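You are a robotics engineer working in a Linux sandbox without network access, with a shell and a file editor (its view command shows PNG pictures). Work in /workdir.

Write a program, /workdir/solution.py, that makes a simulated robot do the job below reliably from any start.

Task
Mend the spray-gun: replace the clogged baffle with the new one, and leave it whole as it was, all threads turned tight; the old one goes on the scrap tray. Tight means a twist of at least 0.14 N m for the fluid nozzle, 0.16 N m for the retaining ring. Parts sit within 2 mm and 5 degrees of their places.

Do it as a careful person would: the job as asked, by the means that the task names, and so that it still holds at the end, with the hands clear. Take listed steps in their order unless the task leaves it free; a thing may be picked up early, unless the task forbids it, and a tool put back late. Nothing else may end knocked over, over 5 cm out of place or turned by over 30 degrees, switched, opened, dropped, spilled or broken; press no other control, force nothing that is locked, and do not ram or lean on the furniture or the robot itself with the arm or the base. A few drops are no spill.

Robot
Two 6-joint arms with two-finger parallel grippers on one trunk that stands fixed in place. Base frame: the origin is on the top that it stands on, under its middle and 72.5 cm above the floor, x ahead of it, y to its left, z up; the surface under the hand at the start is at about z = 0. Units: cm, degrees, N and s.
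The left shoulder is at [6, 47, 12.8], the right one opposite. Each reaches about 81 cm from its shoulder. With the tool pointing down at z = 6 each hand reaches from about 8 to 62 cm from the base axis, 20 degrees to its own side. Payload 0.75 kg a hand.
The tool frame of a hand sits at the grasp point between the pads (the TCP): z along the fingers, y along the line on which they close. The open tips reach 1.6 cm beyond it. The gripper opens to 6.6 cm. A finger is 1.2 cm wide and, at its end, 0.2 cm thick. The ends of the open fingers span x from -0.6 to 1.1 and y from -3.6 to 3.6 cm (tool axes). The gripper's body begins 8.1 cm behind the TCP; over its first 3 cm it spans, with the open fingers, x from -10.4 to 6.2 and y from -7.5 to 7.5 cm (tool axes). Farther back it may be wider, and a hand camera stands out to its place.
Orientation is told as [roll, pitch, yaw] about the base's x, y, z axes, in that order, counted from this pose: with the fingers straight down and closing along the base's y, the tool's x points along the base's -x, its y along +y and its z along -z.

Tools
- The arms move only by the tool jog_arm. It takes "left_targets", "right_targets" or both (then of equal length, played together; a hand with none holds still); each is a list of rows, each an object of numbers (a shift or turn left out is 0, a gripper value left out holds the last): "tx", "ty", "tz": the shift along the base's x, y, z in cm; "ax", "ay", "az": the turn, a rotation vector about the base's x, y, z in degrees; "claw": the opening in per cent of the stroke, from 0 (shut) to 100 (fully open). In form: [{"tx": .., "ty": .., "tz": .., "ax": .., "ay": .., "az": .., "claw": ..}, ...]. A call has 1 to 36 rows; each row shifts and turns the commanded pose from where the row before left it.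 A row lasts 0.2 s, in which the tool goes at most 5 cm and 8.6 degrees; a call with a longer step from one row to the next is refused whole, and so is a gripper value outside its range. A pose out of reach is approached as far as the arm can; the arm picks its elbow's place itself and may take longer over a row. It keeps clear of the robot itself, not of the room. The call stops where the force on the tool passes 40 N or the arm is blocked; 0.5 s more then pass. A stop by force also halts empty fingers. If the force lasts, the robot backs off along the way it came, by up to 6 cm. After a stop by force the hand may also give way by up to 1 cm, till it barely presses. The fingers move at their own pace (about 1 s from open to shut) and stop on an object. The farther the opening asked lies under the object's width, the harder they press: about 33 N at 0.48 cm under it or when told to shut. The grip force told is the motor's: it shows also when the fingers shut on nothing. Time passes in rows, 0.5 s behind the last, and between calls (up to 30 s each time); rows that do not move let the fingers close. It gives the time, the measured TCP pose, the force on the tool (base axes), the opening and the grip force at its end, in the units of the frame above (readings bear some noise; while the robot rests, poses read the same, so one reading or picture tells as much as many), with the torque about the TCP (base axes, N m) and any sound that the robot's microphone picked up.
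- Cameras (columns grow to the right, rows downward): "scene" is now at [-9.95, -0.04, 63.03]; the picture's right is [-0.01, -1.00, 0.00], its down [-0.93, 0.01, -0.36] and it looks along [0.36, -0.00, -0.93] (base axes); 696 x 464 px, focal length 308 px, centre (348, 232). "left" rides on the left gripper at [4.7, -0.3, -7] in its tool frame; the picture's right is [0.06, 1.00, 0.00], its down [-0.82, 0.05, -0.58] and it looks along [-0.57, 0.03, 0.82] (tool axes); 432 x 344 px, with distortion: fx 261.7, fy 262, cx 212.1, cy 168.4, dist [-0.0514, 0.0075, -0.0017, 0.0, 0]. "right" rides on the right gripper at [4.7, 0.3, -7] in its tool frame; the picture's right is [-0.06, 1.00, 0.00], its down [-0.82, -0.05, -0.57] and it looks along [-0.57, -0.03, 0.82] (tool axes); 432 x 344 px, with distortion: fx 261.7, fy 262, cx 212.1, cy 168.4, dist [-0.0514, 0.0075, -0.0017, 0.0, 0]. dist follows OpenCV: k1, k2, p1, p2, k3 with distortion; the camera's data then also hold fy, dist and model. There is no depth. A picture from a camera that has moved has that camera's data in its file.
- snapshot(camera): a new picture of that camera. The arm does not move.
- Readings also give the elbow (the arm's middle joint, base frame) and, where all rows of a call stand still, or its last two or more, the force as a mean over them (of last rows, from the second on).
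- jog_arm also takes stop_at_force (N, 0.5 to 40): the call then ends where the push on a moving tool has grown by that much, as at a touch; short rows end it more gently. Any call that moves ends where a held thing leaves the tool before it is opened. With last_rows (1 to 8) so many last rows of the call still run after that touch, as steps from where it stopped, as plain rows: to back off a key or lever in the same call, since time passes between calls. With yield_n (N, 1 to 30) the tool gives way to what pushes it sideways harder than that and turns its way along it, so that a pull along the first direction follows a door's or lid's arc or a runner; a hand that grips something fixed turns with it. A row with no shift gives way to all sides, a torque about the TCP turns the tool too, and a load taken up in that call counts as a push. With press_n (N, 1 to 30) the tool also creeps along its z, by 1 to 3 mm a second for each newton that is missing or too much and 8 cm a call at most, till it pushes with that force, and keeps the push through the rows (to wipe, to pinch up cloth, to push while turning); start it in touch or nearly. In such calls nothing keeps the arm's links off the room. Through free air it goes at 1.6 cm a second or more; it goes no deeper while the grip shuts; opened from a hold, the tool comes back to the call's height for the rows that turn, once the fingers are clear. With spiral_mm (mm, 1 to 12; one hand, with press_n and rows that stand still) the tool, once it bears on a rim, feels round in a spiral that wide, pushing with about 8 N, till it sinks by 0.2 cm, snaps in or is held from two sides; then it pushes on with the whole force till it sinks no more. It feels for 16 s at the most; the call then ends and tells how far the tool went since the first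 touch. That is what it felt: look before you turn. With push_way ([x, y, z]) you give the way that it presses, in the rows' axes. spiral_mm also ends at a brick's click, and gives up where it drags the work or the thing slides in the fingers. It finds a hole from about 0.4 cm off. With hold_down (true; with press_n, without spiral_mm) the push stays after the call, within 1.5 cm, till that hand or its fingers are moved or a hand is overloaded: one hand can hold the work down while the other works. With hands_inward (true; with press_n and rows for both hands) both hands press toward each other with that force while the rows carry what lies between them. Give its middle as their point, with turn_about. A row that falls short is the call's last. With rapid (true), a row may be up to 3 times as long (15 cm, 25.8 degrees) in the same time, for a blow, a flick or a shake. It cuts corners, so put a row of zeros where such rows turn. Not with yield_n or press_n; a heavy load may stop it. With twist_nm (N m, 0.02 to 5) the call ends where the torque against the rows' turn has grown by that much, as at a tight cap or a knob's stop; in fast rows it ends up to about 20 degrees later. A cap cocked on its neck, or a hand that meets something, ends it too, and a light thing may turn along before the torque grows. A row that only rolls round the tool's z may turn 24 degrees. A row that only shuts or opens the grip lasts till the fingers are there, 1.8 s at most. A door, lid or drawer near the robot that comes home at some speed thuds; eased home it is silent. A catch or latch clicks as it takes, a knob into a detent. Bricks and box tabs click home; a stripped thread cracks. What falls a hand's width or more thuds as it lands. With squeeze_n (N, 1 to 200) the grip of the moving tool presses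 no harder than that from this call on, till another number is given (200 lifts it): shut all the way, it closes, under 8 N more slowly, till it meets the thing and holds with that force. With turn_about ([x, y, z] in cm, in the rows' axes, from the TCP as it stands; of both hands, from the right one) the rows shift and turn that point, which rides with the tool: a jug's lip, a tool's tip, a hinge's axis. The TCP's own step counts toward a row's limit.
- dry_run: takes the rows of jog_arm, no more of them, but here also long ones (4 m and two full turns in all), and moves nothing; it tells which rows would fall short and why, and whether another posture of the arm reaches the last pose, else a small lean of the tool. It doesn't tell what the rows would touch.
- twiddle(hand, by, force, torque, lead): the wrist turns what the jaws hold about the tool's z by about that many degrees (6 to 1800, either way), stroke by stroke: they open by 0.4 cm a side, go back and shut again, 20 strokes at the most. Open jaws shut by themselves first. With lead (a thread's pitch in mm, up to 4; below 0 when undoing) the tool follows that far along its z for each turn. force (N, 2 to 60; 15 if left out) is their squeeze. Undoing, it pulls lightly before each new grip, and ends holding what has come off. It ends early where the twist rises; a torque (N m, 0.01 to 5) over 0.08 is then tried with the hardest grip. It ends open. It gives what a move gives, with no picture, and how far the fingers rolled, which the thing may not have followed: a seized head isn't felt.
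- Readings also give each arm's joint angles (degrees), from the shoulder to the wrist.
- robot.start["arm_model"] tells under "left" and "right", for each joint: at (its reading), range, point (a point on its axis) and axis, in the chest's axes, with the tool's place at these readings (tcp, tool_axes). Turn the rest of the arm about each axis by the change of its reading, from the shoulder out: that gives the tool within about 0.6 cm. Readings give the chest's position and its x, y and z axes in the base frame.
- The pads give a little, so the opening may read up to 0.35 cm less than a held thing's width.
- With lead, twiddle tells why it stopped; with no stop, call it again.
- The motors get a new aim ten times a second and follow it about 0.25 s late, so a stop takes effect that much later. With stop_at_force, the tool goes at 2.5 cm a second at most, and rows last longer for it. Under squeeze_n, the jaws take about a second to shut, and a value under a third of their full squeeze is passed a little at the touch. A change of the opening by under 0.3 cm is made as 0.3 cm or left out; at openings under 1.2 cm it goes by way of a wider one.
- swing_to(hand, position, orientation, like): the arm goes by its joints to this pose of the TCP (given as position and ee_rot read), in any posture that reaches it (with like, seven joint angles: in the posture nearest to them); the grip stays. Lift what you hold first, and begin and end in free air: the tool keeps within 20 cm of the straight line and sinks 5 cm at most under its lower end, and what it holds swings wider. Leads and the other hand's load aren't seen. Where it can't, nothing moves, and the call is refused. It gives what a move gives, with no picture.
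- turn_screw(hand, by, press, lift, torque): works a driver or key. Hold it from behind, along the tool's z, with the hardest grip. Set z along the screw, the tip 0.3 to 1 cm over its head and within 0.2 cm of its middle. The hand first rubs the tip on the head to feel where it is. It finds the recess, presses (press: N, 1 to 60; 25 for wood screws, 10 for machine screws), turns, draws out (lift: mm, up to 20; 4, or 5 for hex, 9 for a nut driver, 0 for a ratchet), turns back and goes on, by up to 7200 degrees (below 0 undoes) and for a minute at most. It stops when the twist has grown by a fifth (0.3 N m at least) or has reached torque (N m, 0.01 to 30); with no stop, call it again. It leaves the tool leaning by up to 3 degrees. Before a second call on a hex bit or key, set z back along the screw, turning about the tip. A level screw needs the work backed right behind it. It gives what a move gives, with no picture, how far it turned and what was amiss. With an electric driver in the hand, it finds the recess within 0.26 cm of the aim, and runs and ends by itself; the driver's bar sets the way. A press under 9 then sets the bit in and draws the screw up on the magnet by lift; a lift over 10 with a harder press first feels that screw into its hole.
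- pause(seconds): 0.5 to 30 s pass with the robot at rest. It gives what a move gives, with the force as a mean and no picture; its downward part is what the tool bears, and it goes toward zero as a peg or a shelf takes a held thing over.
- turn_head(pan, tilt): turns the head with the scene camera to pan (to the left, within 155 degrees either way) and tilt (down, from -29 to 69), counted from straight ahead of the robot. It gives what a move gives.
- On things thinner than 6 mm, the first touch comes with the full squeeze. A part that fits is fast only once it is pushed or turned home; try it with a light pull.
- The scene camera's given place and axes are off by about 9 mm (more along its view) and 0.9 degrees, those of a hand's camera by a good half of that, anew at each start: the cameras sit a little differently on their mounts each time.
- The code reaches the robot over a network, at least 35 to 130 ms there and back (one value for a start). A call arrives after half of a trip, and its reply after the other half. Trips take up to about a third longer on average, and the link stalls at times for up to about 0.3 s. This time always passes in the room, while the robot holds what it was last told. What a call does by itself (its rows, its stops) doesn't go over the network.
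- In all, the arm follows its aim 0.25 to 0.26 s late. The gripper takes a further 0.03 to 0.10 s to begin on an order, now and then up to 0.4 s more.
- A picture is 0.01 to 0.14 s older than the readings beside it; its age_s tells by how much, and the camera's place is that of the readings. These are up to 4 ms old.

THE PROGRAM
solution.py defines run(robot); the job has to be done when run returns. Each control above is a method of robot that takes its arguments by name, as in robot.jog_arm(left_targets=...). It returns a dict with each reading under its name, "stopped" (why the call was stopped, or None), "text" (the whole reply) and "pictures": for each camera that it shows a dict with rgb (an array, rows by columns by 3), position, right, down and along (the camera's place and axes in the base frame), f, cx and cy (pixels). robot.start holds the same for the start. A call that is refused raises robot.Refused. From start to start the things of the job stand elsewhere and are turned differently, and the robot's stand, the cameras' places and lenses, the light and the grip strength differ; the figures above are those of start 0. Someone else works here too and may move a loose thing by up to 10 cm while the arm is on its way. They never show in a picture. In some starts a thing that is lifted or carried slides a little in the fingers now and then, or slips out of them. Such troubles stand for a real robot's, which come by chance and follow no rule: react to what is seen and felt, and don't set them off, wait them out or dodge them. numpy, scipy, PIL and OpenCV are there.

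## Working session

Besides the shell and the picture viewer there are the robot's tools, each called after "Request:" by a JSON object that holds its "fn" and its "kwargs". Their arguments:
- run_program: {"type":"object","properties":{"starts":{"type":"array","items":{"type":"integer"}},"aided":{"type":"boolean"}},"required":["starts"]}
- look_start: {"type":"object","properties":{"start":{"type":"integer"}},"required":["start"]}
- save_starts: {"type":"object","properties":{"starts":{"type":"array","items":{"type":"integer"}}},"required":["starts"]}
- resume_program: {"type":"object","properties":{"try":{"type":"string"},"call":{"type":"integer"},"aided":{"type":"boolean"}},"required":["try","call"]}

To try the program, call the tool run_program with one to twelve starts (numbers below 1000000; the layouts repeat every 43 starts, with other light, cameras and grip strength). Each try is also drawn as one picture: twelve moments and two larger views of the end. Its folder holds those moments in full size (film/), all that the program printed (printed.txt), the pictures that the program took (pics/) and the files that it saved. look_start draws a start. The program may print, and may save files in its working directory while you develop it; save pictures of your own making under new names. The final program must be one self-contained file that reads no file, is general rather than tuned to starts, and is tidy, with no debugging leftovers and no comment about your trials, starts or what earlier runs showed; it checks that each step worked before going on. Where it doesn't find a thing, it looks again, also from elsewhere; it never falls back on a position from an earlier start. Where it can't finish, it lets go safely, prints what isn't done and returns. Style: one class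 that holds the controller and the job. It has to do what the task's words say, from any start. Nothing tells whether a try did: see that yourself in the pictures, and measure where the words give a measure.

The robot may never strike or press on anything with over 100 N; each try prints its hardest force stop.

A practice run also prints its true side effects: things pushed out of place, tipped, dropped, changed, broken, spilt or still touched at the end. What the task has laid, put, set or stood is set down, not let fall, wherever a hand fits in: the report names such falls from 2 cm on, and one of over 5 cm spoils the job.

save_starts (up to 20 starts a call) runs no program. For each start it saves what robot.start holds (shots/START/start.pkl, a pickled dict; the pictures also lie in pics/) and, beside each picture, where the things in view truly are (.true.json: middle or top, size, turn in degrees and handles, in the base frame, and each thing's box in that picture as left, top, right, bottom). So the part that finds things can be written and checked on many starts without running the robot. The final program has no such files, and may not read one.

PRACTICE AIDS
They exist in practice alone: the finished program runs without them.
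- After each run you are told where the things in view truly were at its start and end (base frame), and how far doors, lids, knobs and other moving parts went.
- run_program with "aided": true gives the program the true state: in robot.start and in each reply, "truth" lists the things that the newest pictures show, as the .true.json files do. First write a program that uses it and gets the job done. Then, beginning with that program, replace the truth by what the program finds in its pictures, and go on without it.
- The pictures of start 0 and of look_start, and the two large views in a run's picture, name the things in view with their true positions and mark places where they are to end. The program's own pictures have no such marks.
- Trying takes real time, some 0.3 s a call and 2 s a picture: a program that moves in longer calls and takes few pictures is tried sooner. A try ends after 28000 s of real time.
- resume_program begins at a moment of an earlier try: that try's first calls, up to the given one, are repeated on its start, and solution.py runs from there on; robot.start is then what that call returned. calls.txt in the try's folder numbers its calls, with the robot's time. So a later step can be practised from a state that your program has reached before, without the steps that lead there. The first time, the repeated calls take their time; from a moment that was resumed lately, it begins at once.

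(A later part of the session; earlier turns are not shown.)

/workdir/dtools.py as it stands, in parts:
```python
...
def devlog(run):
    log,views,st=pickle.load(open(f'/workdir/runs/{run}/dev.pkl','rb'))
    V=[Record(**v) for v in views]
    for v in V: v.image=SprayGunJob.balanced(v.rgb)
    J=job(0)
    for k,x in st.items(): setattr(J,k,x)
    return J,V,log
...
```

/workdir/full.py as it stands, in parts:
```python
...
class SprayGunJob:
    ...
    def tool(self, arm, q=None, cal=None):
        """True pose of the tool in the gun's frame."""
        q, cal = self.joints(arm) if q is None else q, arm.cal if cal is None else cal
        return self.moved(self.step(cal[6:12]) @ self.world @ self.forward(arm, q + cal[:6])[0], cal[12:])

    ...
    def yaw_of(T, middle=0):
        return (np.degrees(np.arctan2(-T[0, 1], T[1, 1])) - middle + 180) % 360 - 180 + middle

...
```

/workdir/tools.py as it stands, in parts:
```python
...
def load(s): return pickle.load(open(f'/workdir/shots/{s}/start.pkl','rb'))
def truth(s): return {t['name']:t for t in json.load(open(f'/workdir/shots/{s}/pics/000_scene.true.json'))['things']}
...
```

```bash
cd /workdir; cut -c1-230 runs/014_start6/log.txt | tail -n 150
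```

```text
 199  339.4      sink_to [ 0.    0.01 14.02] -> None p [-0.13 -0.01 13.88] zax [1.44 9.89] yaw 80.1 F [4.7, 10.7, 1.0] Tz 0.03 gap 4.9 0.1
 200  340.2      trim True 1 [ 0.01  0.03 -0.01  0.37 -0.29  0.09]
 201  341.2      close_on clogged baffle [ 0.   0.  11.8] -> None p [-0.01 -0.06 13.87] zax [1.93 9.88] yaw 80.1 F [0.8, 2.3, 0.0] Tz 0.02 gap 3.2 33.3
 204  345.3      hold 42 clogged baffle [0.89, 0.9] in hand [ 0.06 -0.02  2.18] ax [-10.55  -0.03] gap 3.2 est [ 0.09  0.14 19.48] yaw 1.5 true [ 0.1 -0.1] 19.60 yaw -90.0 tilt 0
 204  345.3    > survey
 205  345.3      find_tray True [0.89, 0.43]
 205  345.3      locate 43 scene retaining ring [0.91, 0.26] [-13.64   7.44   0.01] true [-13.6   7.6] 0.00 yaw 106.0 tilt 0
 205  345.3      locate 43 scene air cap [0.79, 0.68, 0.64] [-11.69  15.37  -0.01] true [-11.4  15.8] 0.00 yaw -88.0 tilt 0
 205  345.3      locate 43 scene fluid nozzle [0.44] None true [-13.8  -1.4] 0.00 yaw 112.0 tilt 0
 205  345.3      locate 43 scene seal ring [0.92] [ 8.59 22.96  0.03] true [ 9. 23.] 0.00 yaw -88.0 tilt 0
 205  345.3      locate 43 scene new baffle [0.93, 0.93] [-0.51 15.59  0.06] true [-0.2 15.7] 0.00 yaw 67.0 tilt 0
 206  350.9    travel [-12.82 -19.87  12.02] -> None p [-12.7  -19.7   12.84] zax [5.32 9.98] yaw 60.2 F [0.8, 0.2, 3.0] Tz 0.0 gap 3.2 32.7
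 207  350.9    hold 44 clogged baffle [0.76, 0.78] in hand [ 0.05 -0.02  2.21] ax [-10.01   0.01] gap 3.2 est [-12.5  -19.36  10.67] yaw -18.0 true [-12.8 -19.6] 10.70 yaw -110.0 tilt 2
 207  350.9    find_tray True [0.92, 0.42]
 207  350.9    > set_down [-12.11 -18.42   0.17] 60
 208  350.9      hold 45 clogged baffle [0.78, 0.78] in hand [ 0.04 -0.02  2.22] ax [-9.68  0.01] gap 3.2 est [-12.49 -19.35  10.66] yaw -17.9 true [-12.8 -19.6] 10.60 yaw -110.0 tilt 2
 210  354.3      hold 46 clogged baffle [0.8, 0.8] in hand [ 0.04 -0.02  2.22] ax [-9.9  -0.02] gap 3.2 est [-12.16 -18.36   2.18] yaw -17.7 true [-12.5 -18.6] 2.30 yaw -110.0 tilt 1
 211  356.2      sink_to [-12.3  -18.71   3.06] -> None p [-12.31 -18.6    3.06] zax [4.83 8.69] yaw 60.2 F [0.8, 1.1, 3.4] Tz -0.04 gap 3.2 32.8
 215  359.3      lower [-12.3  -18.71   1.36] -> True p [-12.41 -18.63   2.44] zax [5.25 8.66] yaw 60.2 F [-1.2, -0.8, 11.0] Tz -0.04 gap 3.2 33.1
 217  361.1      let_go  -> None p [-12.47 -18.56   2.49] zax [5.6  8.79] yaw 60.1 F [0.7, -0.5, -1.5] Tz 0.0 gap 4.8 0.1
 219  362.9      locate 47 right clogged baffle [0.77] [-12.34 -18.45   0.22] true [-12.6 -18.5] 0.40 yaw -110.0 tilt 0
 220  366.9    travel [ -0.6  -48.15  30.  ] -> None p [ -0.58 -48.09  29.99] zax [-0.01  0.12] yaw -0.1 F [-4.0, 1.0, -4.4] Tz 0.0 gap 4.8 0.1
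 220  366.9  > survey
 221  366.9    find_tray True [0.9, 0.42]
 221  366.9    locate 48 scene retaining ring [0.9] [-13.64   7.43   0.01] true [-13.6   7.6] 0.00 yaw 106.0 tilt 0
 221  366.9    locate 48 scene air cap [0.81, 0.64, 0.64] [-11.71  15.37  -0.01] true [-11.4  15.8] 0.00 yaw -88.0 tilt 0
 221  366.9    locate 48 scene fluid nozzle [0.47] [-13.82  -1.41   0.04] true [-13.8  -1.4] 0.00 yaw 112.0 tilt 0
 221  366.9    locate 48 scene seal ring [0.91] [ 8.59 22.97  0.03] true [ 9. 23.] 0.00 yaw -88.0 tilt 0
 221  366.9    locate 48 scene clogged baffle [0.73] [-12.26 -18.72  -0.03] true [-12.6 -18.5] 0.40 yaw -110.0 tilt 0
 221  366.9    locate 48 scene new baffle [0.88, 0.88] [-0.52 15.61  0.06] true [-0.2 15.7] 0.00 yaw 67.0 tilt 0
 221  366.9  > pick_up new baffle
 221  366.9    best_grasp new baffle [-0.51 15.59  0.  ] -> (-135, 0) p [-0.91 39.82 30.57] zax [ 1.3  -0.72] yaw -0.1 F [0.8, -0.3, 1.0] Tz -0.04 gap 4.48 0.1
 222  373.6    travel [-0.66 15.43  9.9 ] 5.2 -> None p [-0.44 15.66  9.57] zax [-0.07  0.42] yaw -134.8 F [-2.9, 4.1, 0.2] Tz 0.01 gap 5.18 0.1
 223  373.6    locate 49 left new baffle [0.81, 0.81] [-0.65 15.41 -0.14] true [-0.2 15.7] 0.00 yaw 67.0 tilt 0
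 225  376.1    locate 50 left new baffle [0.78, 0.78] [-0.63 15.33 -0.19] true [-0.2 15.7] 0.00 yaw 67.0 tilt 0
 226  378.6    sink_to [-0.79 15.18  1.86] -> None p [-0.76 15.11  1.77] zax [-0.2   0.17] yaw -135.2 F [1.0, -1.6, 2.4] Tz -0.08 gap 5.18 0.1
 227  378.6    locate 51 left new baffle [0.64, 0.64] [-0.61 15.31 -0.15] true [-0.2 15.7] 0.00 yaw 67.0 tilt 0
 227  378.6    trim True 0 [ 0.   -0.05  0.03  0.17  0.2  -0.23]
 228  380.8    close_on new baffle [-0.61 15.31 -0.15] -> None p [-0.93 15.17  1.63] zax [-0.27  0.22] yaw -134.9 F [1.4, -0.4, 13.4] Tz 0.01 gap 3.26 33.3
 230  382.6    hold 52 new baffle [0.55, 0.56] in hand [0.19 0.   1.8 ] ax [ 0.36 -0.1 ] gap 3.26 est [-0.97 15.4   4.82] yaw 22.5 true [-0.4 15.7] 5.00 yaw 67.0 tilt 0
 230  382.6  > put_on
 231  387.8    travel [ 0.08 -0.19 21.5 ] -> None p [ 0.27 -0.45 20.88] zax [-0.77  0.86] yaw -66.3 F [-4.3, 8.3, -3.3] Tz -0.01 gap 3.26 32.9
 232  387.8    hold 53 new baffle [0.55, 0.56] in hand [0.24 0.   1.73] ax [ 0.31 -0.04] gap 3.26 est [ 0.15 -0.2  19.16] yaw 90.7 true [ 0.3 -0.2] 19.20 yaw 135.0 tilt 1
 232  387.8    sight 53 True [0.67] change [ 0.12  0.03 -0.   -0.04  0.02 -0.09] at [ 0.4  -0.42 20.88]
 234  390.2    hold 54 new baffle [0.62, 0.62] in hand [ 0.24 -0.    1.73] ax [0.36 0.01] gap 3.26 est [ 0.1  -0.07 16.13] yaw 90.7 true [0.2 0. ] 16.10 yaw 135.0 tilt 0
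 234  390.2    sight 54 True [0.66] change [ 0.01 -0.01  0.05  0.04  0.18  0.07] at [ 0.22 -0.32 17.91]
 235  392.8    sink_to [ 0.1  -0.23 16.83] -> None p [ 0.08 -0.13 16.88] zax [-0.15  0.11] yaw -66.3 F [5.7, -10.9, 1.3] Tz -0.01 gap 3.26 32.5
 236  392.8    hold 55 new baffle [0.6, 0.6] in hand [0.23 0.   1.74] ax [ 0.43 -0.04] gap 3.26 est [-0.01  0.09 15.14] yaw 90.6 true [0.  0.2] 15.10 yaw 135.0 tilt 0
 236  392.8    sight 55 True [0.68] change [ 0.02 -0.   -0.02  0.03  0.04  0.04] at [ 0.1  -0.13 16.85]
 248  403.5    trim False 12 [-0.03  0.02 -0.11 -0.78 -0.28 -0.  ]
 249  404.3    dip 0.4 -> None p [ 0.11 -0.29 16.42] zax [ 0.11 -0.5 ] yaw -66.2 F [0.9, -2.7, 3.6] Tz 0.0 gap 3.23 33.4
 265  416.7    lower [ 0.12 -0.31 12.94] -> True p [ 0.07 -0.34 13.52] zax [-0.07 -0.16] yaw -66.1 F [0.8, -3.1, 14.3] Tz -0.08 gap 3.23 32.8
 267  418.5  let_go  -> None p [ 0.1  -0.32 13.51] zax [ 0.06 -0.2 ] yaw -66.1 F [3.3, -6.4, 2.8] Tz 0.04 gap 4.83 0.0
 269  420.9  sight 56 True [0.67] change [-0.   -0.    0.01 -0.07 -0.03  0.11] at [ 0.11 -0.21 21.56]
 269  420.9  placed new baffle true [0. 0.] 11.80 yaw 135.0 tilt 0
 269  420.9  > survey
 270  420.9    find_tray True [0.9, 0.43]
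 270  420.9    locate 57 scene retaining ring [0.9, 0.24] [-13.65   7.43   0.03] true [-13.6   7.6] 0.00 yaw 106.0 tilt 0
 270  420.9    locate 57 scene air cap [0.81, 0.69, 0.67] [-11.72  15.37  -0.01] true [-11.4  15.8] 0.00 yaw -88.0 tilt 0
 270  420.9    locate 57 scene fluid nozzle [0.68] [-13.79  -1.52   0.04] true [-13.8  -1.4] 0.00 yaw 112.0 tilt 0
 270  420.9    locate 57 scene seal ring [0.91] [ 8.59 22.97  0.03] true [ 9. 23.] 0.00 yaw -88.0 tilt 0
 270  420.9    locate 57 scene clogged baffle [0.72] [-12.19 -18.71  -0.02] true [-12.6 -18.5] 0.40 yaw -110.0 tilt 0
 270  420.9  > pick_up seal ring
 270  420.9    best_grasp seal ring [ 8.32 23.04 -0.11] -> (-90, 0) p [ 0.11 -0.21 21.56] zax [ 0.27 -0.4 ] yaw -65.9 F [-4.6, 8.6, -4.3] Tz 0.02 gap 4.83 0.1
 271  426.4    travel [ 8.32 22.82  9.71] 4.9 -> None p [ 8.73 22.94 10.15] zax [ 0.46 -0.06] yaw -90.2 F [0.9, -0.6, 3.9] Tz -0.04 gap 4.83 0.0
 272  426.4    locate 58 left seal ring [0.78] [ 8.39 23.08 -0.18] true [ 9. 23.] 0.00 yaw -88.0 tilt 0
 274  428.4    locate 59 left seal ring [0.79] [ 8.43 23.03 -0.26] true [ 9. 23.] 0.00 yaw -88.0 tilt 0
 275  430.0    sink_to [ 8.43 22.81  1.71] -> None p [ 8.49 22.64  1.75] zax [-0.01  0.  ] yaw -89.9 F [0.7, -0.9, 2.5] Tz 0.0 gap 4.83 0.1
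 276  430.0    locate 60 left seal ring [0.83] [ 8.45 23.03 -0.26] true [ 9. 23.] 0.00 yaw -88.0 tilt 0
 288  439.6    trim False 12 [ 0.01  0.25  0.07 -0.19 -0.66 -0.15]
 289  440.8    close_on seal ring [ 8.45 23.03 -0.26] -> None p [ 7.78 22.89  1.61] zax [-0.02 -0.22] yaw -90.0 F [-3.8, 4.6, 9.4] Tz -0.06 gap 2.98 32.6
 291  442.6    hold 61 seal ring [0.86, 0.9] in hand [-0.09  0.01  1.92] ax [0.14 0.59] gap 2.98 est [ 7.15 22.66  4.46] yaw -1.8 true [ 7.8 22.8] 4.70 yaw -88.0 tilt 0
 291  442.6  > put_on
 292  447.1    travel [-0.02  0.08 21.5 ] -> None p [ 0.16 -0.23 21.11] zax [0.14 0.48] yaw -89.8 F [-4.6, 9.3, -5.0] Tz 0.0 gap 2.98 32.9
 293  447.1    hold 62 seal ring [0.7, 0.73] in hand [-0.05  0.    1.86] ax [-0.04  0.49] gap 2.98 est [ 0.17 -0.26 19.25] yaw 1.9 true [ 0.2 -0.2] 19.40 yaw -88.0 tilt 0
 293  447.1    sight 62 True [0.6] change [-0.04  0.01  0.01 -0.01 -0.07 -0.02] at [ 0.12 -0.22 21.12]
 295  449.2    hold 63 seal ring [0.72, 0.73] in hand [-0.05 -0.    1.84] ax [-0.03  0.44] gap 2.98 est [-0.   -0.12 16.28] yaw 3.5 true [0.  0.1] 16.30 yaw -88.0 tilt 1
 295  449.2    sight 63 True [0.68] change [-0.05  0.01  0.01 -0.03 -0.08  0.03] at [-0.06 -0.06 18.14]
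 296  451.4    sink_to [-0.01  0.05 16.94] -> None p [-0.07  0.07 16.94] zax [ 0.4  -0.23] yaw -90.1 F [4.5, -10.4, 2.0] Tz 0.0 gap 2.98 32.8
 297  451.4    hold 64 seal ring [0.79, 0.8] in hand [-0.05  0.    1.83] ax [0.29 0.37] gap 2.98 est [-0.05  0.01 15.12] yaw 4.0 true [0.1 0.2] 15.10 yaw -88.0 tilt 1
 297  451.4    sight 64 True [0.67] change [-0.01  0.01  0.02  0.07 -0.05  0.01] at [-0.08  0.08 16.97]
 308  461.1    trim True 11 [-0.01  0.02  0.06  0.15 -0.17  0.09]
 309  461.8    dip 0.4 -> None p [ 0.08 -0.11 16.5 ] zax [0.65 0.33] yaw -89.9 F [-0.3, 1.1, 1.5] Tz 0.02 gap 2.98 33.7
 311  463.4    lower [ 0.09 -0.11 14.23] -> True p [-0.01 -0.2  16.37] zax [0.15 0.13] yaw -89.9 F [0.0, -3.8, 12.5] Tz -0.01 gap 2.98 33.3
 313  464.4    hold 65 seal ring [0.76, 0.78] in hand [-0.05  0.    1.81] ax [0.6  0.32] gap 2.98 est [-0.04  0.12 14.82] yaw 2.7 true [0.1 0.3] 14.80 yaw -88.0 tilt 1
 313  464.4    sight 65 True [0.65] change [-0.    0.01 -0.01  0.02 -0.03 -0.04] at [-0.05  0.15 16.62]
 319  470.0    trim True 6 [-0.02  0.   -0.03 -0.25  0.04  0.04]
 320  470.7    dip 0.4 -> None p [-0.06 -0.09 16.22] zax [0.07 0.64] yaw -90.1 F [-1.6, 4.2, -0.7] Tz 0.03 gap 2.98 33.1
 328  476.9    lower [-0.07 -0.09 14.21] -> True p [-0.09 -0.17 14.79] zax [0.48 0.13] yaw -89.9 F [2.1, -4.8, 10.0] Tz -0.02 gap 2.98 32.8
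 330  478.7  let_go  -> None p [-0.04 -0.17 14.79] zax [0.58 0.14] yaw -89.9 F [2.6, -3.6, 1.8] Tz 0.01 gap 4.48 0.1
 332  480.9  sight 66 True [0.72] change [ 0.   -0.02  0.03 -0.03 -0.02 -0.03] at [-0.06 -0.1  21.39]
 332  480.9  placed seal ring true [-0.1  0. ] 13.00 yaw -89.0 tilt 0
 332  480.9  > survey
 333  480.9    find_tray True [0.9, 0.43]
 333  480.9    locate 67 scene retaining ring [0.9, 0.28] [-13.63   7.44   0.  ] true [-13.6   7.6] 0.00 yaw 106.0 tilt 0
 333  480.9    locate 67 scene air cap [0.79, 0.65, 0.65] [-11.7   15.39  -0.  ] true [-11.4  15.8] 0.00 yaw -88.0 tilt 0
 333  480.9    locate 67 scene fluid nozzle [0.65] [-13.78  -1.55   0.04] true [-13.8  -1.4] 0.00 yaw 112.0 tilt 0
 333  480.9    locate 67 scene clogged baffle [0.72] [-12.2  -18.7   -0.02] true [-12.6 -18.5] 0.40 yaw -110.0 tilt 0
 333  480.9  > pick_up fluid nozzle
 333  480.9    best_grasp fluid nozzle [-13.85  -2.02  -0.04] -> (-90, 0) p [-0.06 -0.1  21.39] zax [0.58 0.31] yaw -89.9 F [-4.1, 8.9, -5.2] Tz -0.01 gap 4.48 0.0
 334  485.4    travel [-13.85  -2.24   9.91] 3.96 -> None p [-13.68  -2.28  10.1 ] zax [ 0.02 -0.45] yaw -90.2 F [-0.4, -2.1, 2.7] Tz -0.04 gap 3.97 0.1
 335  485.4    locate 68 left fluid nozzle [0.71] [-13.8   -1.9   -0.02] true [-13.8  -1.4] 0.00 yaw 112.0 tilt 0
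 337  487.2    locate 69 left fluid nozzle [0.75] [-13.84  -2.04   0.02] true [-13.8  -1.4] 0.00 yaw 112.0 tilt 0
 338  489.3    sink_to [-13.84  -2.26   2.12] -> None p [-13.95  -2.4    1.99] zax [0.17 0.29] yaw -90.2 F [1.2, -1.2, 2.4] Tz -0.02 gap 3.97 0.1
 339  489.3    locate 70 left fluid nozzle [0.72] [-13.85  -2.07   0.12] true [-13.8  -1.4] 0.00 yaw 112.0 tilt 0
 343  492.8    trim True 4 [-0.06 -0.02 -0.03  0.57  0.03  0.2 ]
 344  493.9    close_on fluid nozzle [-13.85  -2.07   0.12] -> None p [-13.87  -2.39   2.05] zax [-0.13  0.47] yaw -89.8 F [-0.7, 4.7, 0.4] Tz 0.02 gap 1.95 33.5
 346  495.7    hold 71 fluid nozzle [0.67, 0.67] in hand [0.26 0.01 1.98] ax [ 0.43 -0.  ] gap 1.95 est [-14.    -2.08   4.91] yaw -1.4 true [-13.9  -1.4] 4.80 yaw 113.0 tilt 0
 346  495.7  > put_on
 347  499.4    travel [-0.01 -0.27 21.5 ] -> None p [ 0.1  -0.26 21.4 ] zax [-0.25  0.71] yaw -90.0 F [-5.1, 10.0, -5.1] Tz 0.01 gap 1.95 32.9
 348  499.4    hold 72 fluid nozzle [0.58, 0.6] in hand [0.31 0.01 1.9 ] ax [ 0.26 -0.06] gap 1.95 est [ 0.11  0.06 19.5 ] yaw -2.9 true [0.2 0.2] 19.40 yaw 112.0 tilt 0
 348  499.4    sight 72 True [0.67] change [-0.02  0.   -0.01  0.04 -0.   -0.01] at [ 0.08 -0.26 21.38]
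 350  501.7    hold 73 fluid nozzle [0.54, 0.57] in hand [0.3  0.01 1.89] ax [ 0.43 -0.09] gap 1.95 est [-0.04 -0.15 16.23] yaw -4.0 true [0.1 0. ] 16.10 yaw 112.0 tilt 1
 350  501.7    sight 73 True [0.68] change [ 0.01  0.    0.01 -0.03  0.05  0.02] at [-0.04 -0.46 18.13]
 351  503.6    sink_to [-0.01 -0.32 16.99] -> None p [ 0.01 -0.29 17.02] zax [0.15 0.24] yaw -90.2 F [5.0, -8.9, 2.6] Tz 0.02 gap 1.95 33.0
 352  503.6    hold 74 fluid nozzle [0.55, 0.55] in hand [0.3  0.01 1.89] ax [ 0.43 -0.1 ] gap 1.95 est [ 0.03  0.02 15.13] yaw -4.6 true [0.1 0.2] 15.00 yaw 112.0 tilt 1
 352  503.6    sight 74 True [0.67] change [-0.01  0.01 -0.01  0.07 -0.04 -0.  ] at [-0.   -0.28 17.01]
 355  506.9    trim True 3 [ 0.02  0.01 -0.03 -0.24 -0.4   0.13]
 356  507.9    dip 0.4 -> None p [-0.   -0.37 16.57] zax [ 0.3 -0. ] yaw -89.9 F [-2.1, 0.9, 2.2] Tz -0.01 gap 1.95 32.7
 359  510.4    lower [ 0.01 -0.38 15.48] -> True p [-0.11 -0.47 16.22] zax [-0.2  -0.01] yaw -90.0 F [0.9, -4.8, 13.7] Tz 0.03 gap 1.95 32.8
 361  512.3  let_go  -> None p [-0.07 -0.47 16.26] zax [-0.   -0.01] yaw -90.0 F [-2.5, 6.1, -2.6] Tz 0.03 gap 3.55 0.1
 363  518.1  trim True 1 [-0.    0.1   0.02 -0.44 -0.11  0.21]
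 364  519.1  close_on fluid nozzle [ 0.    0.   14.19] -> None p [-0.02  0.28 16.18] zax [ 0.   -0.53] yaw 80.3 F [-2.1, 0.4, -0.5] Tz -0.06 gap 2.05 33.1
 365  519.1        fluid nozzle true [0. 0.] 14.30 yaw 112.0 tilt 0 | cap true [-11.4  15.8] 0.00 yaw -88.0 tilt 0
 366  525.7  turn 14.04 80 -100 7.5 -> None p [ 0.07 -0.31 16.65] zax [ 0.59 -0.83] yaw -99.5 F [1.6, -2.9, 7.2] Tz 0.03 gap 2.05 33.2
 366  525.7  turned 179.525031117104
 367  525.7        fluid nozzle true [0.3 0.3] 14.70 yaw -68.0 tilt 2 | cap true [-11.4  15.8] 0.00 yaw -88.0 tilt 0
 369  527.5  ! jog_arm {'heard': 'thud'}
 369  527.5  let_go  -> None p [ 0.11 -0.33 16.66] zax [ 0.67 -0.95] yaw -99.5 F [0.9, 0.8, 0.1] Tz 0.0 gap 3.55 0.0
 370  532.9  trim True 0 [ 0.06 -0.04  0.02 -0.2   0.07 -0.08]
Traceback (most recent call last):
  File "solution.py", line 1094, in run
    if PARTS[name].pitch: screw(J, A, variant)
                          ~~~~~^^^^^^^^^^^^^^^
  File "solution.py", line 1062, in screw
    J.take_hold_again(arm, z, 80); peek()
    ~~~~~~~~~~~~~~~~~^^^^^^^^^^^^
  File "solution.py", line 886, in take_hold_again
    self.close_on(arm, name, self.rigid((0, 0, z)))
    ~~~~~~~~~~~~~^^^^^^^^^^^^^^^^^^^^^^^^^^^^^^^^^^
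  File "solution.py", line 1045, in f
    try: r = getattr(SprayGunJob, name)(self, *a, **k)
             ~~~~~~~~~~~~~~~~~~~~~~~~~~^^^^^^^^^^^^^^^
  File "solution.py", line 787, in close_on
    self.check_grip(arm)
    ~~~~~~~~~~~~~~~^^^^^
  File "solution.py", line 549, in check_grip
    raise RuntimeError("the %s isn't between the fingers" % arm.held)
RuntimeError: the fluid nozzle isn't between the fingers
```

```bash
cd /workdir; cat tools.py; cat runs/014_start6/printed.txt | tail -30; ls runs/014_start6; python3 -c "
from tools import *
import json
st=load(0)
print({k:v for k,v in st.items() if k not in('pictures','text')})
for n,t in truth(0).items(): print(n,t)
"
```

```text
import pickle,json,numpy as np,cv2
from PIL import Image
def load(s): return pickle.load(open(f'/workdir/shots/{s}/start.pkl','rb'))
def truth(s): return {t['name']:t for t in json.load(open(f'/workdir/shots/{s}/pics/000_scene.true.json'))['things']}
def sheet(ims,cols,path):
    h=max(i.shape[0] for i in ims);w=max(i.shape[1] for i in ims)
    rows=(len(ims)+cols-1)//cols
    o=np.zeros((rows*h,cols*w,3),np.uint8)
    for k,i in enumerate(ims): o[k//cols*h:k//cols*h+i.shape[0],k%cols*w:k%cols*w+i.shape[1]]=i
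    Image.fromarray(o).save(path)
def zoom(im,box,z): 
    return cv2.resize(im[box[1]:box[3],box[0]:box[2]],None,fx=z,fy=z,interpolation=cv2.INTER_CUBIC)
def log(run): return pickle.load(open(f'/workdir/runs/{run}/log.pkl','rb'))
def pics(run,cam=None):
    return [p for n,k,o in log(run) if n=='snapshot' for c,p in o['pictures'].items() if cam in(None,c)]
failed 371 the fluid nozzle isn't between the fingers
calls.txt
dev.pkl
film
film.png
log.txt
pics
printed.txt
solution.py
{'stopped': None, 'time_s': 0.0, 'left_position': [34.34, 34.24, 31.99], 'left_ee_rot': [0.2, 0.4, 0.0], 'left_ft_force': [0.6, 0.0, 0.2], 'left_torque': [0.03, 0.01, 0.01], 'left_finger_gap': 6.6, 'left_grasp_force': 0.1, 'left_joint angles': [24.3, -6.5, 0.0, 79.6, 0.0, 107.3, 24.2], 'left_elbow': [8.31, 46.0, 43.3], 'right_position': [30.02, -46.99, 32.6], 'right_ee_rot': [0.0, 0.4, -0.2], 'right_ft_force': [0.0, 0.5, 0.4], 'right_torque': [0.02, 0.03, 0.01], 'right_finger_gap': 6.6, 'right_grasp_force': 0.0, 'right_joint angles': [0.0, -19.3, 0.0, 90.8, 0.0, 108.9, 0.1], 'right_elbow': [1.7, -46.99, 43.09], 'chest position': [-0.0, -0.01, 12.82], 'chest axes': [[1.0, 0.0, 0.0], [0.0, 1.0, 0.0], [0.0, 0.0, 1.0]], 'head pan, tilt': [-0.4, 68.8], 'arm_model': {'left': {'at': [24.27, -6.47, 0.01, 79.63, 0.01, 107.32, 24.19], 'range': [[-175.0, 175.0], [-104.0, 70.0], [0.0, 0.0], [2.0, 178.0], [-175.0, 175.0], [-105.0, 126.0], [-175.0, 175.0]], 'point': [[6.0, 47.0, -4.8], [6.0, 47.0, 0.0], [6.0, 47.0, 0.0], [8.31, 45.96, 30.48], [25.76, 38.09, 36.28], [34.49, 34.16, 39.18], [34.41, 34.19, 28.7]], 'axis': [[0.0, 0.0, -1.0], [0.411, 0.9116, 0.0], [0.0, 0.0, 0.0], [0.411, 0.9116, 0.0], [-0.8725, 0.3934, -0.2897], [0.4111, 0.9116, -0.0002], [0.0077, -0.0032, 1.0]], 'slides': [False, False, False, False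, False, False, False], 'tcp': [34.34, 34.22, 19.2], 'tool_axes': [[-1.0, 0.0007, 0.0069], [0.0007, 1.0, 0.0032], [-0.0069, 0.0032, -1.0]]}, 'right': {'at': [0.0, -19.26, 0.0, 90.81, 0.02, 108.94, 0.13], 'range': [[-175.0, 175.0], [-104.0, 70.0], [0.0, 0.0], [2.0, 178.0], [-175.0, 175.0], [-105.0, 126.0], [-175.0, 175.0]], 'point': [[6.0, -47.0, -4.8], [6.0, -47.0, 0.0], [6.0, -47.0, 0.0], [1.73, -47.0, 30.29], [20.7, -47.0, 36.62], [30.19, -47.0, 39.78], [30.1, -46.99, 29.31]], 'axis': [[0.0, 0.0, 1.0], [-0.0001, 1.0, 0.0], [0.0, 0.0, 0.0], [-0.0001, 1.0, 0.0], [0.9486, 0.0001, 0.3164], [-0.0002, 1.0, 0.0004], [-0.0086, 0.0004, -1.0]], 'slides': [False, False, False, False, False, False, False], 'tcp': [30.02, -46.99, 19.81], 'tool_axes': [[-1.0, 0.0029, 0.0078], [0.0029, 1.0, 0.0003], [-0.0078, 0.0004, -1.0]]}}}
new baffle {'name': 'new baffle', 'centre': [7.1, 25.7, 0.6], 'size': [3.4, 3.4, 1.2], 'yaw': 157.0, 'tilt': 0, 'foot_top_z': [0.0, 1.2], 'box': [221, 258, 239, 274]}
air cap {'name': 'air cap', 'centre': [12.0, 9.0, 15.3], 'size': [3.5, 3.5, 3.0], 'yaw': -90.0, 'tilt': 0, 'foot_top_z': [13.8, 16.8], 'box': [290, 206, 308, 225]}
retaining ring {'name': 'retaining ring', 'centre': [12.0, 9.0, 12.7], 'size': [4.8, 4.8, 3.8], 'yaw': -90.0, 'tilt': 0, 'foot_top_z': [10.8, 14.7], 'box': [287, 206, 315, 237]}
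scrap tray {'name': 'scrap tray', 'centre': [20.8, -19.5, 1.4], 'size': [13.0, 10.0, 2.8], 'yaw': -122.0, 'tilt': 0, 'foot_top_z': [0.0, 2.8], 'box': [402, 173, 475, 236]}
leaflet {'name': 'leaflet', 'centre': [38.8, 17.1, 13.3], 'size': [42.0, 19.3, 26.5], 'yaw': -84.0, 'tilt': 0, 'foot_top_z': [0.0, 26.5], 'box': [130, 14, 370, 184]}
```

```bash
cd /workdir; cat > t9.py <<'E'
from dtools import *
J,V,log=devlog(sys.argv[1]); a,b=int(sys.argv[2]),int(sys.argv[3]); arm=J.left; h='left'
for i in range(a,b):
    n,k,o=log[i]
    if 'left_position' not in o: print(i+1,n); continue
    J.now=o; T=J.tool(arm); rows=k.get('left_targets',[])
    d=np.sum([[r.get(x,0) for x in('tx','ty','tz','ax','ay','az')] for r in rows],axis=0) if rows else None
    print(i+1,n,len(rows),d,'p',T[:3,3],'zax',np.degrees(T[:2,2]),'yaw %.1f'%J.yaw_of(T),'F',o['left_ft_force'],'T',o['left_torque'],o['left_finger_gap'],o['stopped'])
E
python3 t9.py 014_start6 272 292; python3 t9.py 014_start6 224 250
```

```text
273 jog_arm 6 [-0.37 -0.17 -6.8   0.12  0.32  0.55] p [ 8.14 22.86  3.31] zax [0.45 0.01] yaw -90.2 F [1.6, -0.8, 2.6] T [0.14, 0.15, -0.02] 4.83 None
274 snapshot
275 jog_arm 4 [ 0.31  0.12 -1.48  0.18  0.05  0.32] p [ 8.38 22.69  1.82] zax [0.22 0.14] yaw -90.0 F [0.7, -0.9, 2.5] T [0.06, 0.12, 0.0] 4.83 None
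276 snapshot
277 jog_arm 1 [ 0.04  0.07  0.13 -0.29 -0.47 -0.23] p [ 8.38 22.7   1.7 ] zax [0.31 0.04] yaw -90.1 F [1.6, -1.6, 2.2] T [0.14, 0.11, -0.02] 4.83 None
278 jog_arm 1 [-0.05  0.09 -0.04  0.1   0.22  0.01] p [ 8.38 22.7   1.69] zax [ 0.32 -0.16] yaw -90.0 F [4.1, -4.6, 8.7] T [0.2, 0.35, -0.01] 4.83 None
279 jog_arm 1 [-0.01  0.04  0.11  0.37  0.05  0.17] p [ 8.38 22.72  1.69] zax [ 0.33 -0.06] yaw -89.6 F [5.6, -4.3, 7.0] T [0.06, 0.33, 0.02] 4.83 None
280 jog_arm 1 [ 0.02  0.05  0.03  0.14 -0.02 -0.47] p [ 8.37 22.72  1.69] zax [0.53 0.04] yaw -89.7 F [4.3, -5.9, 3.9] T [-0.06, 0.02, 0.13] 4.83 None
281 jog_arm 1 [ 0.04  0.08  0.06 -0.11  0.01  0.04] p [ 8.37 23.09  1.7 ] zax [-0.01  0.44] yaw -90.1 F [0.5, -0.7, -0.1] T [-0.05, -0.15, 0.0] 4.83 None
282 jog_arm 1 [-0.02 -0.33 -0.07 -0.2  -0.39  0.05] p [ 8.39 23.09  1.68] zax [0.19 0.45] yaw -90.2 F [2.8, 1.2, 6.0] T [0.12, 0.38, -0.07] 4.86 None
283 jog_arm 1 [-0.05 -0.07 -0.03  0.02 -0.16  0.02] p [ 8.39 23.09  1.68] zax [0.19 0.45] yaw -90.2 F [1.8, 1.1, 6.7] T [0.1, 0.35, -0.07] 4.86 None
284 jog_arm 1 [-0.06 -0.08 -0.04 -0.01 -0.01  0.02] p [ 8.38 23.09  1.69] zax [0.29 0.55] yaw -90.2 F [5.1, 1.2, 7.3] T [0.15, 0.43, -0.06] 4.83 None
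285 jog_arm 1 [-0.07 -0.1  -0.02 -0.33  0.15  0.04] p [ 8.37 23.07  1.69] zax [0.39 0.65] yaw -90.3 F [5.0, 4.6, 11.3] T [0.21, 0.5, -0.2] 4.83 None
286 jog_arm 1 [-0.01  0.   -0.04 -0.19  0.08 -0.11] p [ 8.37 23.08  1.69] zax [0.49 0.65] yaw -90.3 F [5.6, 1.7, 10.1] T [0.24, 0.38, -0.18] 4.83 None
287 jog_arm 1 [-0.01 -0.01 -0.03 -0.14 -0.01  0.07] p [ 8.36 23.09  1.7 ] zax [0.69 0.15] yaw -90.3 F [6.1, 2.3, 12.1] T [0.36, 0.44, -0.2] 4.83 None
288 jog_arm 1 [-0.04 -0.08  0.05 -0.21 -0.34  0.42] p [ 8.35 23.1   1.71] zax [ 0.89 -0.05] yaw -90.2 F [5.6, 3.2, 11.2] T [0.35, 0.5, -0.15] 4.83 None
289 jog_arm 1 [0. 0. 0. 0. 0. 0.] p [ 7.67 22.93  1.68] zax [ 0.21 -0.08] yaw -90.0 F [-3.8, 4.6, 9.4] T [0.28, 0.4, -0.06] 2.98 None
290 jog_arm 6 [-0.56 -0.15  6.05 -0.91 -0.46 -0.51] p [ 7.04 22.8   6.45] zax [ 0.18 -0.2 ] yaw -89.7 F [-0.6, -0.2, -4.0] T [-0.08, -0.19, 0.0] 2.98 None
291 snapshot
292 jog_arm 17 [ -8.27 -22.45  13.89   2.12   2.3   -2.  ] p [ 0.05 -0.22 21.16] zax [0.37 0.6 ] yaw -89.8 F [-4.6, 9.3, -5.0] T [-0.18, -0.02, 0.0] 2.98 None
225 snapshot
226 jog_arm 5 [-0.14 -0.01 -2.1   0.06 -0.18  0.16] p [-0.78 15.17  1.88] zax [-0.17  0.26] yaw -135.1 F [1.0, -1.6, 2.4] T [0.17, 0.09, -0.08] 5.18 None
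227 snapshot
228 jog_arm 1 [0. 0. 0. 0. 0. 0.] p [-0.96 15.23  1.74] zax [-0.24  0.31] yaw -134.8 F [1.4, -0.4, 13.4] T [0.37, 0.34, 0.01] 3.26 None
229 jog_arm 6 [-0.03 -0.31  6.19 -1.67 -0.84 -0.26] p [-1.12 15.31  6.73] zax [-0.01  0.31] yaw -134.4 F [-0.1, 0.6, -5.1] T [-0.16, -0.12, 0.04] 3.26 None
230 snapshot
231 jog_arm 18 [  0.68 -15.36  13.78   4.24   4.37  66.63] p [ 0.3  -0.43 20.97] zax [-0.75  0.93] yaw -66.2 F [-4.3, 8.3, -3.3] T [-0.03, -0.02, -0.01] 3.26 None
232 snapshot
233 jog_arm 2 [-0.33  0.46 -1.82 -1.84 -1.44  0.5 ] p [ 0.12 -0.3  17.95] zax [-0.36  0.64] yaw -66.0 F [5.6, -9.6, 2.5] T [0.1, 0.1, -0.01] 3.26 None
234 snapshot
235 jog_arm 2 [-0.09  0.09 -1.16 -0.12 -0.32  0.06] p [-0.02 -0.11 16.91] zax [0.07 0.19] yaw -66.1 F [5.7, -10.9, 1.3] T [0.14, 0.12, -0.01] 3.26 None
236 snapshot
237 jog_arm 1 [-0.01 -0.16 -0.57 -0.1   0.45 -0.02] p [-0.08 -0.19 16.63] zax [ 0.29 -0.04] yaw -66.3 F [5.3, -7.3, 2.8] T [0.16, 0.12, 0.0] 3.26 None
238 jog_arm 1 [ 0.11 -0.04  0.08 -0.03 -0.59  0.25] p [-0.07 -0.15 16.6 ] zax [0.54 0.15] yaw -65.8 F [2.6, -3.5, -0.2] T [0.11, 0.1, -0.05] 3.26 None
239 jog_arm 1 [ 0.   -0.   -0.05  0.   -0.11 -0.4 ] p [-0.01 -0.19 16.62] zax [0.76 0.15] yaw -66.0 F [3.6, -5.3, 0.7] T [0.11, 0.09, 0.03] 3.26 None
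240 jog_arm 1 [ 0.01  0.06 -0.    0.25 -0.09 -0.03] p [-0.01 -0.19 16.63] zax [0.89 0.11] yaw -66.1 F [2.6, -7.0, 1.4] T [0.13, 0.1, 0.01] 3.26 None
241 jog_arm 1 [ 0.   -0.    0.01 -0.05 -0.11  0.37] p [-0.01 -0.2  16.63] zax [0.89 0.11] yaw -66.1 F [4.6, -6.9, 2.1] T [0.12, 0.03, -0.04] 3.26 None
242 jog_arm 1 [-0.01 -0.01  0.    0.    0.    0.01] p [-0.02 -0.19 16.63] zax [0.89 0.11] yaw -66.1 F [1.5, -3.7, -1.0] T [0.03, 0.03, 0.0] 3.26 None
243 jog_arm 1 [-0.02  0.    0.   -0.    0.    0.01] p [-0.02 -0.2  16.64] zax [0.89 0.11] yaw -66.1 F [2.2, -2.7, -0.1] T [0.04, 0.02, -0.05] 3.23 None
244 jog_arm 1 [-0.01 -0.01  0.01  0.    0.    0.01] p [-0.09 -0.21 16.62] zax [0.89 0.1 ] yaw -66.1 F [2.6, -4.3, 0.5] T [0.05, 0.04, -0.02] 3.23 None
245 jog_arm 1 [ 0.01  0.02 -0.02  0.11 -0.23 -0.17] p [-0.1  -0.26 16.57] zax [1.21 0.14] yaw -66.2 F [5.8, -8.3, 3.0] T [0.1, 0.11, 0.0] 3.23 None
246 jog_arm 1 [ 0.09 -0.01 -0.03 -0.6   0.89  0.  ] p [-0.2  -0.29 16.56] zax [ 0.34 -0.37] yaw -66.1 F [3.0, -5.8, 1.5] T [0.01, -0.05, 0.02] 3.23 None
247 jog_arm 1 [ 0.1   0.06  0.   -0.04 -0.01  0.28] p [-0.15 -0.24 16.58] zax [ 0.34 -0.37] yaw -66.1 F [3.8, -8.0, 2.4] T [0.16, 0.02, 0.0] 3.23 None
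248 jog_arm 1 [ 0.03  0.03  0.02  0.   -0.   -0.06] p [-0.05 -0.19 16.56] zax [ 0.33 -0.36] yaw -66.1 F [3.3, -5.8, 1.3] T [0.18, 0.0, -0.01] 3.23 None
249 jog_arm 1 [ 0.01 -0.17 -1.62  1.7   0.87 -0.21] p [-0.01 -0.27 16.48] zax [ 0.37 -0.45] yaw -66.1 F [0.9, -2.7, 3.6] T [0.18, 0.05, 0.0] 3.23 None
250 jog_arm 1 [-0.03 -0.16  0.35  0.36 -0.15  0.  ] p [-0.06 -0.24 16.32] zax [0.26 0.26] yaw -66.2 F [-3.9, 7.3, -3.4] T [-0.17, -0.04, -0.04] 3.23 None
```

```bash
cd /workdir; grep -h -A1 -E "close_on (seal|clogged|new|air)" runs/01[34]*/log.txt | grep -v '^--' | cut -c1-200 | head -90
```

```text
  95  167.7    close_on air cap [ 0.   0.  13.8] -> None p [ 0.05 -0.17 16.26] zax [ 0.08 -0.38] yaw -89.9 F [0.5, -0.6, 2.7] Tz 0.0 gap 2.85 32.8
  98  171.2    hold 18 air cap [0.59, 0.6] in hand [0.09 0.   2.36] ax [-0.18  0.02] gap 2.85 est [-0.17  0.32 19.09] yaw 8.7 true [-0.3  0.4] 18.90 yaw -81.0 tilt 0
 192  326.6    close_on seal ring [ 0.  0. 13.] -> None p [ 0.08 -0.2  14.78] zax [0.57 0.01] yaw -89.9 F [2.2, -1.7, 1.9] Tz -0.04 gap 2.98 33.2
 195  330.5    hold 32 seal ring [0.89, 0.89] in hand [ 0.15 -0.    1.84] ax [-0.38  0.24] gap 2.98 est [-0.33  0.33 19.69] yaw 1.2 true [-0.5  0.4] 19.70 yaw -88.0 tilt 0
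 224  369.3      close_on clogged baffle [ 0.   0.  11.8] -> None p [ 0.01 -0.52 13.77] zax [ 3.86 24.46] yaw 80.4 F [0.8, 0.1, 2.8] Tz -0.01 gap 3.23 33.4
 227  373.9      hold 42 clogged baffle [0.85, 0.86] in hand [ 0.19 -0.03  2.1 ] ax [-25.23  -0.07] gap 3.19 est [ 0.18  0.04 19.22] yaw -0.4 true [ 0.1 -0.1] 19.20 yaw -88.0 tilt 1
  84  153.7    close_on air cap [ 0.   0.  13.8] -> None p [ 0.01 -0.18 16.  ] zax [ 0.34 -0.07] yaw -90.1 F [1.8, -1.6, 3.1] Tz 0.02 gap 2.88 33.1
  87  157.2    hold 18 air cap [0.63, 0.64] in hand [ 0.05 -0.    2.25] ax [0.33 0.27] gap 2.88 est [ 0.05  0.28 18.87] yaw -0.5 true [-0.1  0.4] 18.90 yaw -90.0 tilt 1
  83  158.7    close_on air cap [ 0.   0.  13.8] -> None p [ 0.1  -0.24 16.25] zax [0.16 0.23] yaw -90.0 F [2.4, -7.0, 3.1] Tz -0.01 gap 2.88 33.2
  86  162.4    hold 18 air cap [0.55, 0.56] in hand [0.19 0.01 2.51] ax [0.43 0.25] gap 2.88 est [ 0.02  0.4  18.29] yaw -2.6 true [-0.2  0.4] 18.30 yaw -92.0 tilt 2
  87  167.5    close_on air cap [ 0.   0.  13.8] -> None p [ 0.08 -0.17 16.21] zax [0.   0.03] yaw -90.0 F [1.7, -7.0, 1.1] Tz -0.03 gap 2.88 32.8
  90  171.2    hold 18 air cap [0.58, 0.58] in hand [-0.02  0.01  2.36] ax [0.23 0.11] gap 2.88 est [ 0.07  0.21 19.18] yaw 1.7 true [-0.1  0.4] 19.10 yaw -88.0 tilt 0
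 174  321.6    close_on seal ring [ 0.  0. 13.] -> None p [ 0.08 -0.39 14.9 ] zax [-0.01 -0.53] yaw -89.9 F [-0.2, 0.7, 3.9] Tz 0.0 gap 2.97 33.2
 177  325.4    hold 32 seal ring [0.82, 0.84] in hand [ 0.18 -0.01  2.  ] ax [-0.33 -0.2 ] gap 2.97 est [-0.05 -0.17 19.55] yaw 0.1 true [-0.2  0. ] 19.60 yaw -89.0 tilt 0
 210  367.4      close_on clogged baffle [ 0.   0.  11.8] -> None p [ 0.06 -0.16 13.96] zax [1.5 9.4] yaw 80.2 F [0.7, 0.5, 0.1] Tz 0.01 gap 3.22 32.7
 213  371.8      hold 42 clogged baffle [0.92, 0.93] in hand [ 0.08 -0.01  2.27] ax [-9.79  0.23] gap 3.19 est [ 0.06 -0.08 19.44] yaw -0.6 true [ 0.  -0.2] 19.60 yaw -91.0 tilt 0
  88  160.7    close_on air cap [ 0.   0.  13.8] -> None p [ 0.03 -0.22 16.19] zax [ 0.14 -0.17] yaw -90.3 F [0.6, -0.7, 0.5] Tz 0.03 gap 2.87 31.8
  91  164.3    hold 18 air cap [0.55, 0.59] in hand [-0.05  0.01  2.41] ax [0.12 0.19] gap 2.87 est [-0.03 -0.18 19.05] yaw 0.2 true [0. 0.] 19.00 yaw -90.0 tilt 1
  84  153.0    close_on air cap [ 0.   0.  13.8] -> None p [-0.06 -0.22 16.15] zax [ 0.07 -0.38] yaw -90.0 F [0.5, -2.7, 4.4] Tz 0.0 gap 2.89 33.0
  87  156.5    hold 18 air cap [0.57, 0.56] in hand [ 0.21 -0.02  2.28] ax [0.07 0.37] gap 2.89 est [-0.25  0.36 19.19] yaw 0.5 true [-0.1  0.3] 19.10 yaw -90.0 tilt 1
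  78  153.4    close_on air cap [ 0.   0.  13.8] -> None p [-0.13 -0.21 16.21] zax [-0.15 -0.11] yaw -89.9 F [-0.8, -0.8, 3.1] Tz -0.03 gap 2.88 32.7
  81  157.0    hold 18 air cap [0.59, 0.64] in hand [ 0.18 -0.02  2.5 ] ax [0.26 0.42] gap 2.88 est [-0.14  0.15 18.59] yaw 0.7 true [0.1 0.1] 18.60 yaw -89.0 tilt 1
  82  151.4    close_on air cap [ 0.   0.  13.8] -> None p [-0.07 -0.16 16.14] zax [0.2  0.63] yaw -89.8 F [0.4, -0.7, 2.6] Tz 0.02 gap 2.88 32.6
  85  154.9    hold 18 air cap [0.56, 0.57] in hand [ 0.15 -0.    2.39] ax [1.01 0.1 ] gap 2.88 est [-0.06  0.32 18.81] yaw 0.4 true [0.1 0.2] 18.80 yaw -90.0 tilt 1
  81  151.3    close_on air cap [ 0.   0.  13.8] -> None p [ 0.05 -0.24 16.22] zax [ 0.21 -0.28] yaw -90.1 F [2.1, -3.0, 8.5] Tz 0.0 gap 2.88 32.7
  84  154.9    hold 18 air cap [0.63, 0.63] in hand [ 0.15 -0.    2.43] ax [-0.06  0.35] gap 2.88 est [-0.07  0.06 18.87] yaw -0.6 true [-0.2  0.1] 18.80 yaw -90.0 tilt 1
  86  158.2    close_on air cap [ 0.   0.  13.8] -> None p [-0.02 -0.2  16.11] zax [ 0.08 -0.25] yaw -89.9 F [0.6, -3.1, 3.8] Tz -0.01 gap 2.89 32.4
  89  161.7    hold 18 air cap [0.58, 0.61] in hand [ 0.06 -0.01  2.25] ax [0.07 0.09] gap 2.89 est [-0.16  0.19 19.01] yaw -1.0 true [0.  0.3] 18.90 yaw -90.0 tilt 1
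 172  306.6    close_on seal ring [ 0.  0. 13.] -> None p [-0.11 -0.27 14.86] zax [-0.1   0.14] yaw -89.9 F [-1.3, 2.7, 0.3] Tz 0.0 gap 2.97 32.6
 175  310.3    hold 32 seal ring [0.85, 0.86] in hand [ 0.02 -0.    1.86] ax [0.11 0.01] gap 2.97 est [-0.2  -0.02 19.54] yaw -0.6 true [-0.1  0.1] 19.50 yaw -90.0 tilt 0
 206  350.0      close_on clogged baffle [ 0.   0.  11.8] -> None p [-0.07 -0.18 14.1 ] zax [ 3.24 16.99] yaw 80.0 F [-0.2, -1.3, 0.3] Tz 0.0 gap 3.21 32.8
 209  354.3      hold 42 clogged baffle [0.76, 0.76] in hand [0.25 0.01 2.32] ax [-17.68  -0.21] gap 3.21 est [ 0.02  0.22 19.37] yaw -0.4 true [0. 0.] 19.40 yaw -90.0 tilt 1
  82  156.0    close_on air cap [ 0.   0.  13.8] -> None p [-0.07 -0.18 16.41] zax [ 0.05 -0.12] yaw -89.8 F [-1.6, 3.9, 0.3] Tz -0.01 gap 2.88 32.6
  85  159.4    hold 18 air cap [0.54, 0.55] in hand [0.1  0.   2.72] ax [0.19 0.13] gap 2.88 est [-0.27 -0.2  18.62] yaw 3.3 true [-0.1 -0.2] 18.80 yaw -87.0 tilt 1
 167  299.7    close_on seal ring [ 0.  0. 13.] -> None p [-0.16 -0.26 14.92] zax [0.17 0.01] yaw -90.0 F [-2.0, 3.0, 0.1] Tz 0.02 gap 2.98 33.0
 170  303.5    hold 32 seal ring [0.8, 0.81] in hand [0.1  0.   1.92] ax [-0.38 -0.02] gap 2.98 est [-0.19 -0.13 19.6 ] yaw 1.5 true [-0.1 -0.1] 19.70 yaw -88.0 tilt 0
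 201  341.2      close_on clogged baffle [ 0.   0.  11.8] -> None p [-0.01 -0.06 13.87] zax [1.93 9.88] yaw 80.1 F [0.8, 2.3, 0.0] Tz 0.02 gap 3.2 33.3
 204  345.3      hold 42 clogged baffle [0.89, 0.9] in hand [ 0.06 -0.02  2.18] ax [-10.55  -0.03] gap 3.2 est [ 0.09  0.14 19.48] yaw 1.5 true [ 0.1 -0.1] 19.60 yaw -90.0 tilt 0
 228  380.8    close_on new baffle [-0.61 15.31 -0.15] -> None p [-0.93 15.17  1.63] zax [-0.27  0.22] yaw -134.9 F [1.4, -0.4, 13.4] Tz 0.01 gap 3.26 33.3
 230  382.6    hold 52 new baffle [0.55, 0.56] in hand [0.19 0.   1.8 ] ax [ 0.36 -0.1 ] gap 3.26 est [-0.97 15.4   4.82] yaw 22.5 true [-0.4 15.7] 5.00 yaw 67.0 tilt 0
 289  440.8    close_on seal ring [ 8.45 23.03 -0.26] -> None p [ 7.78 22.89  1.61] zax [-0.02 -0.22] yaw -90.0 F [-3.8, 4.6, 9.4] Tz -0.06 gap 2.98 32.6
 291  442.6    hold 61 seal ring [0.86, 0.9] in hand [-0.09  0.01  1.92] ax [0.14 0.59] gap 2.98 est [ 7.15 22.66  4.46] yaw -1.8 true [ 7.8 22.8] 4.70 yaw -88.0 tilt 0
  82  152.2    close_on air cap [ 0.   0.  13.8] -> None p [ 0.01 -0.12 16.24] zax [-0.05  0.18] yaw -90.0 F [-0.3, 1.9, -0.2] Tz 0.0 gap 2.87 32.7
  85  155.7    hold 18 air cap [0.55, 0.46] in hand [-0.2  -0.01  2.48] ax [ 0.25 -0.09] gap 2.87 est [ 0.05  0.02 18.89] yaw 3.0 true [0.  0.3] 18.90 yaw -87.0 tilt 1
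```

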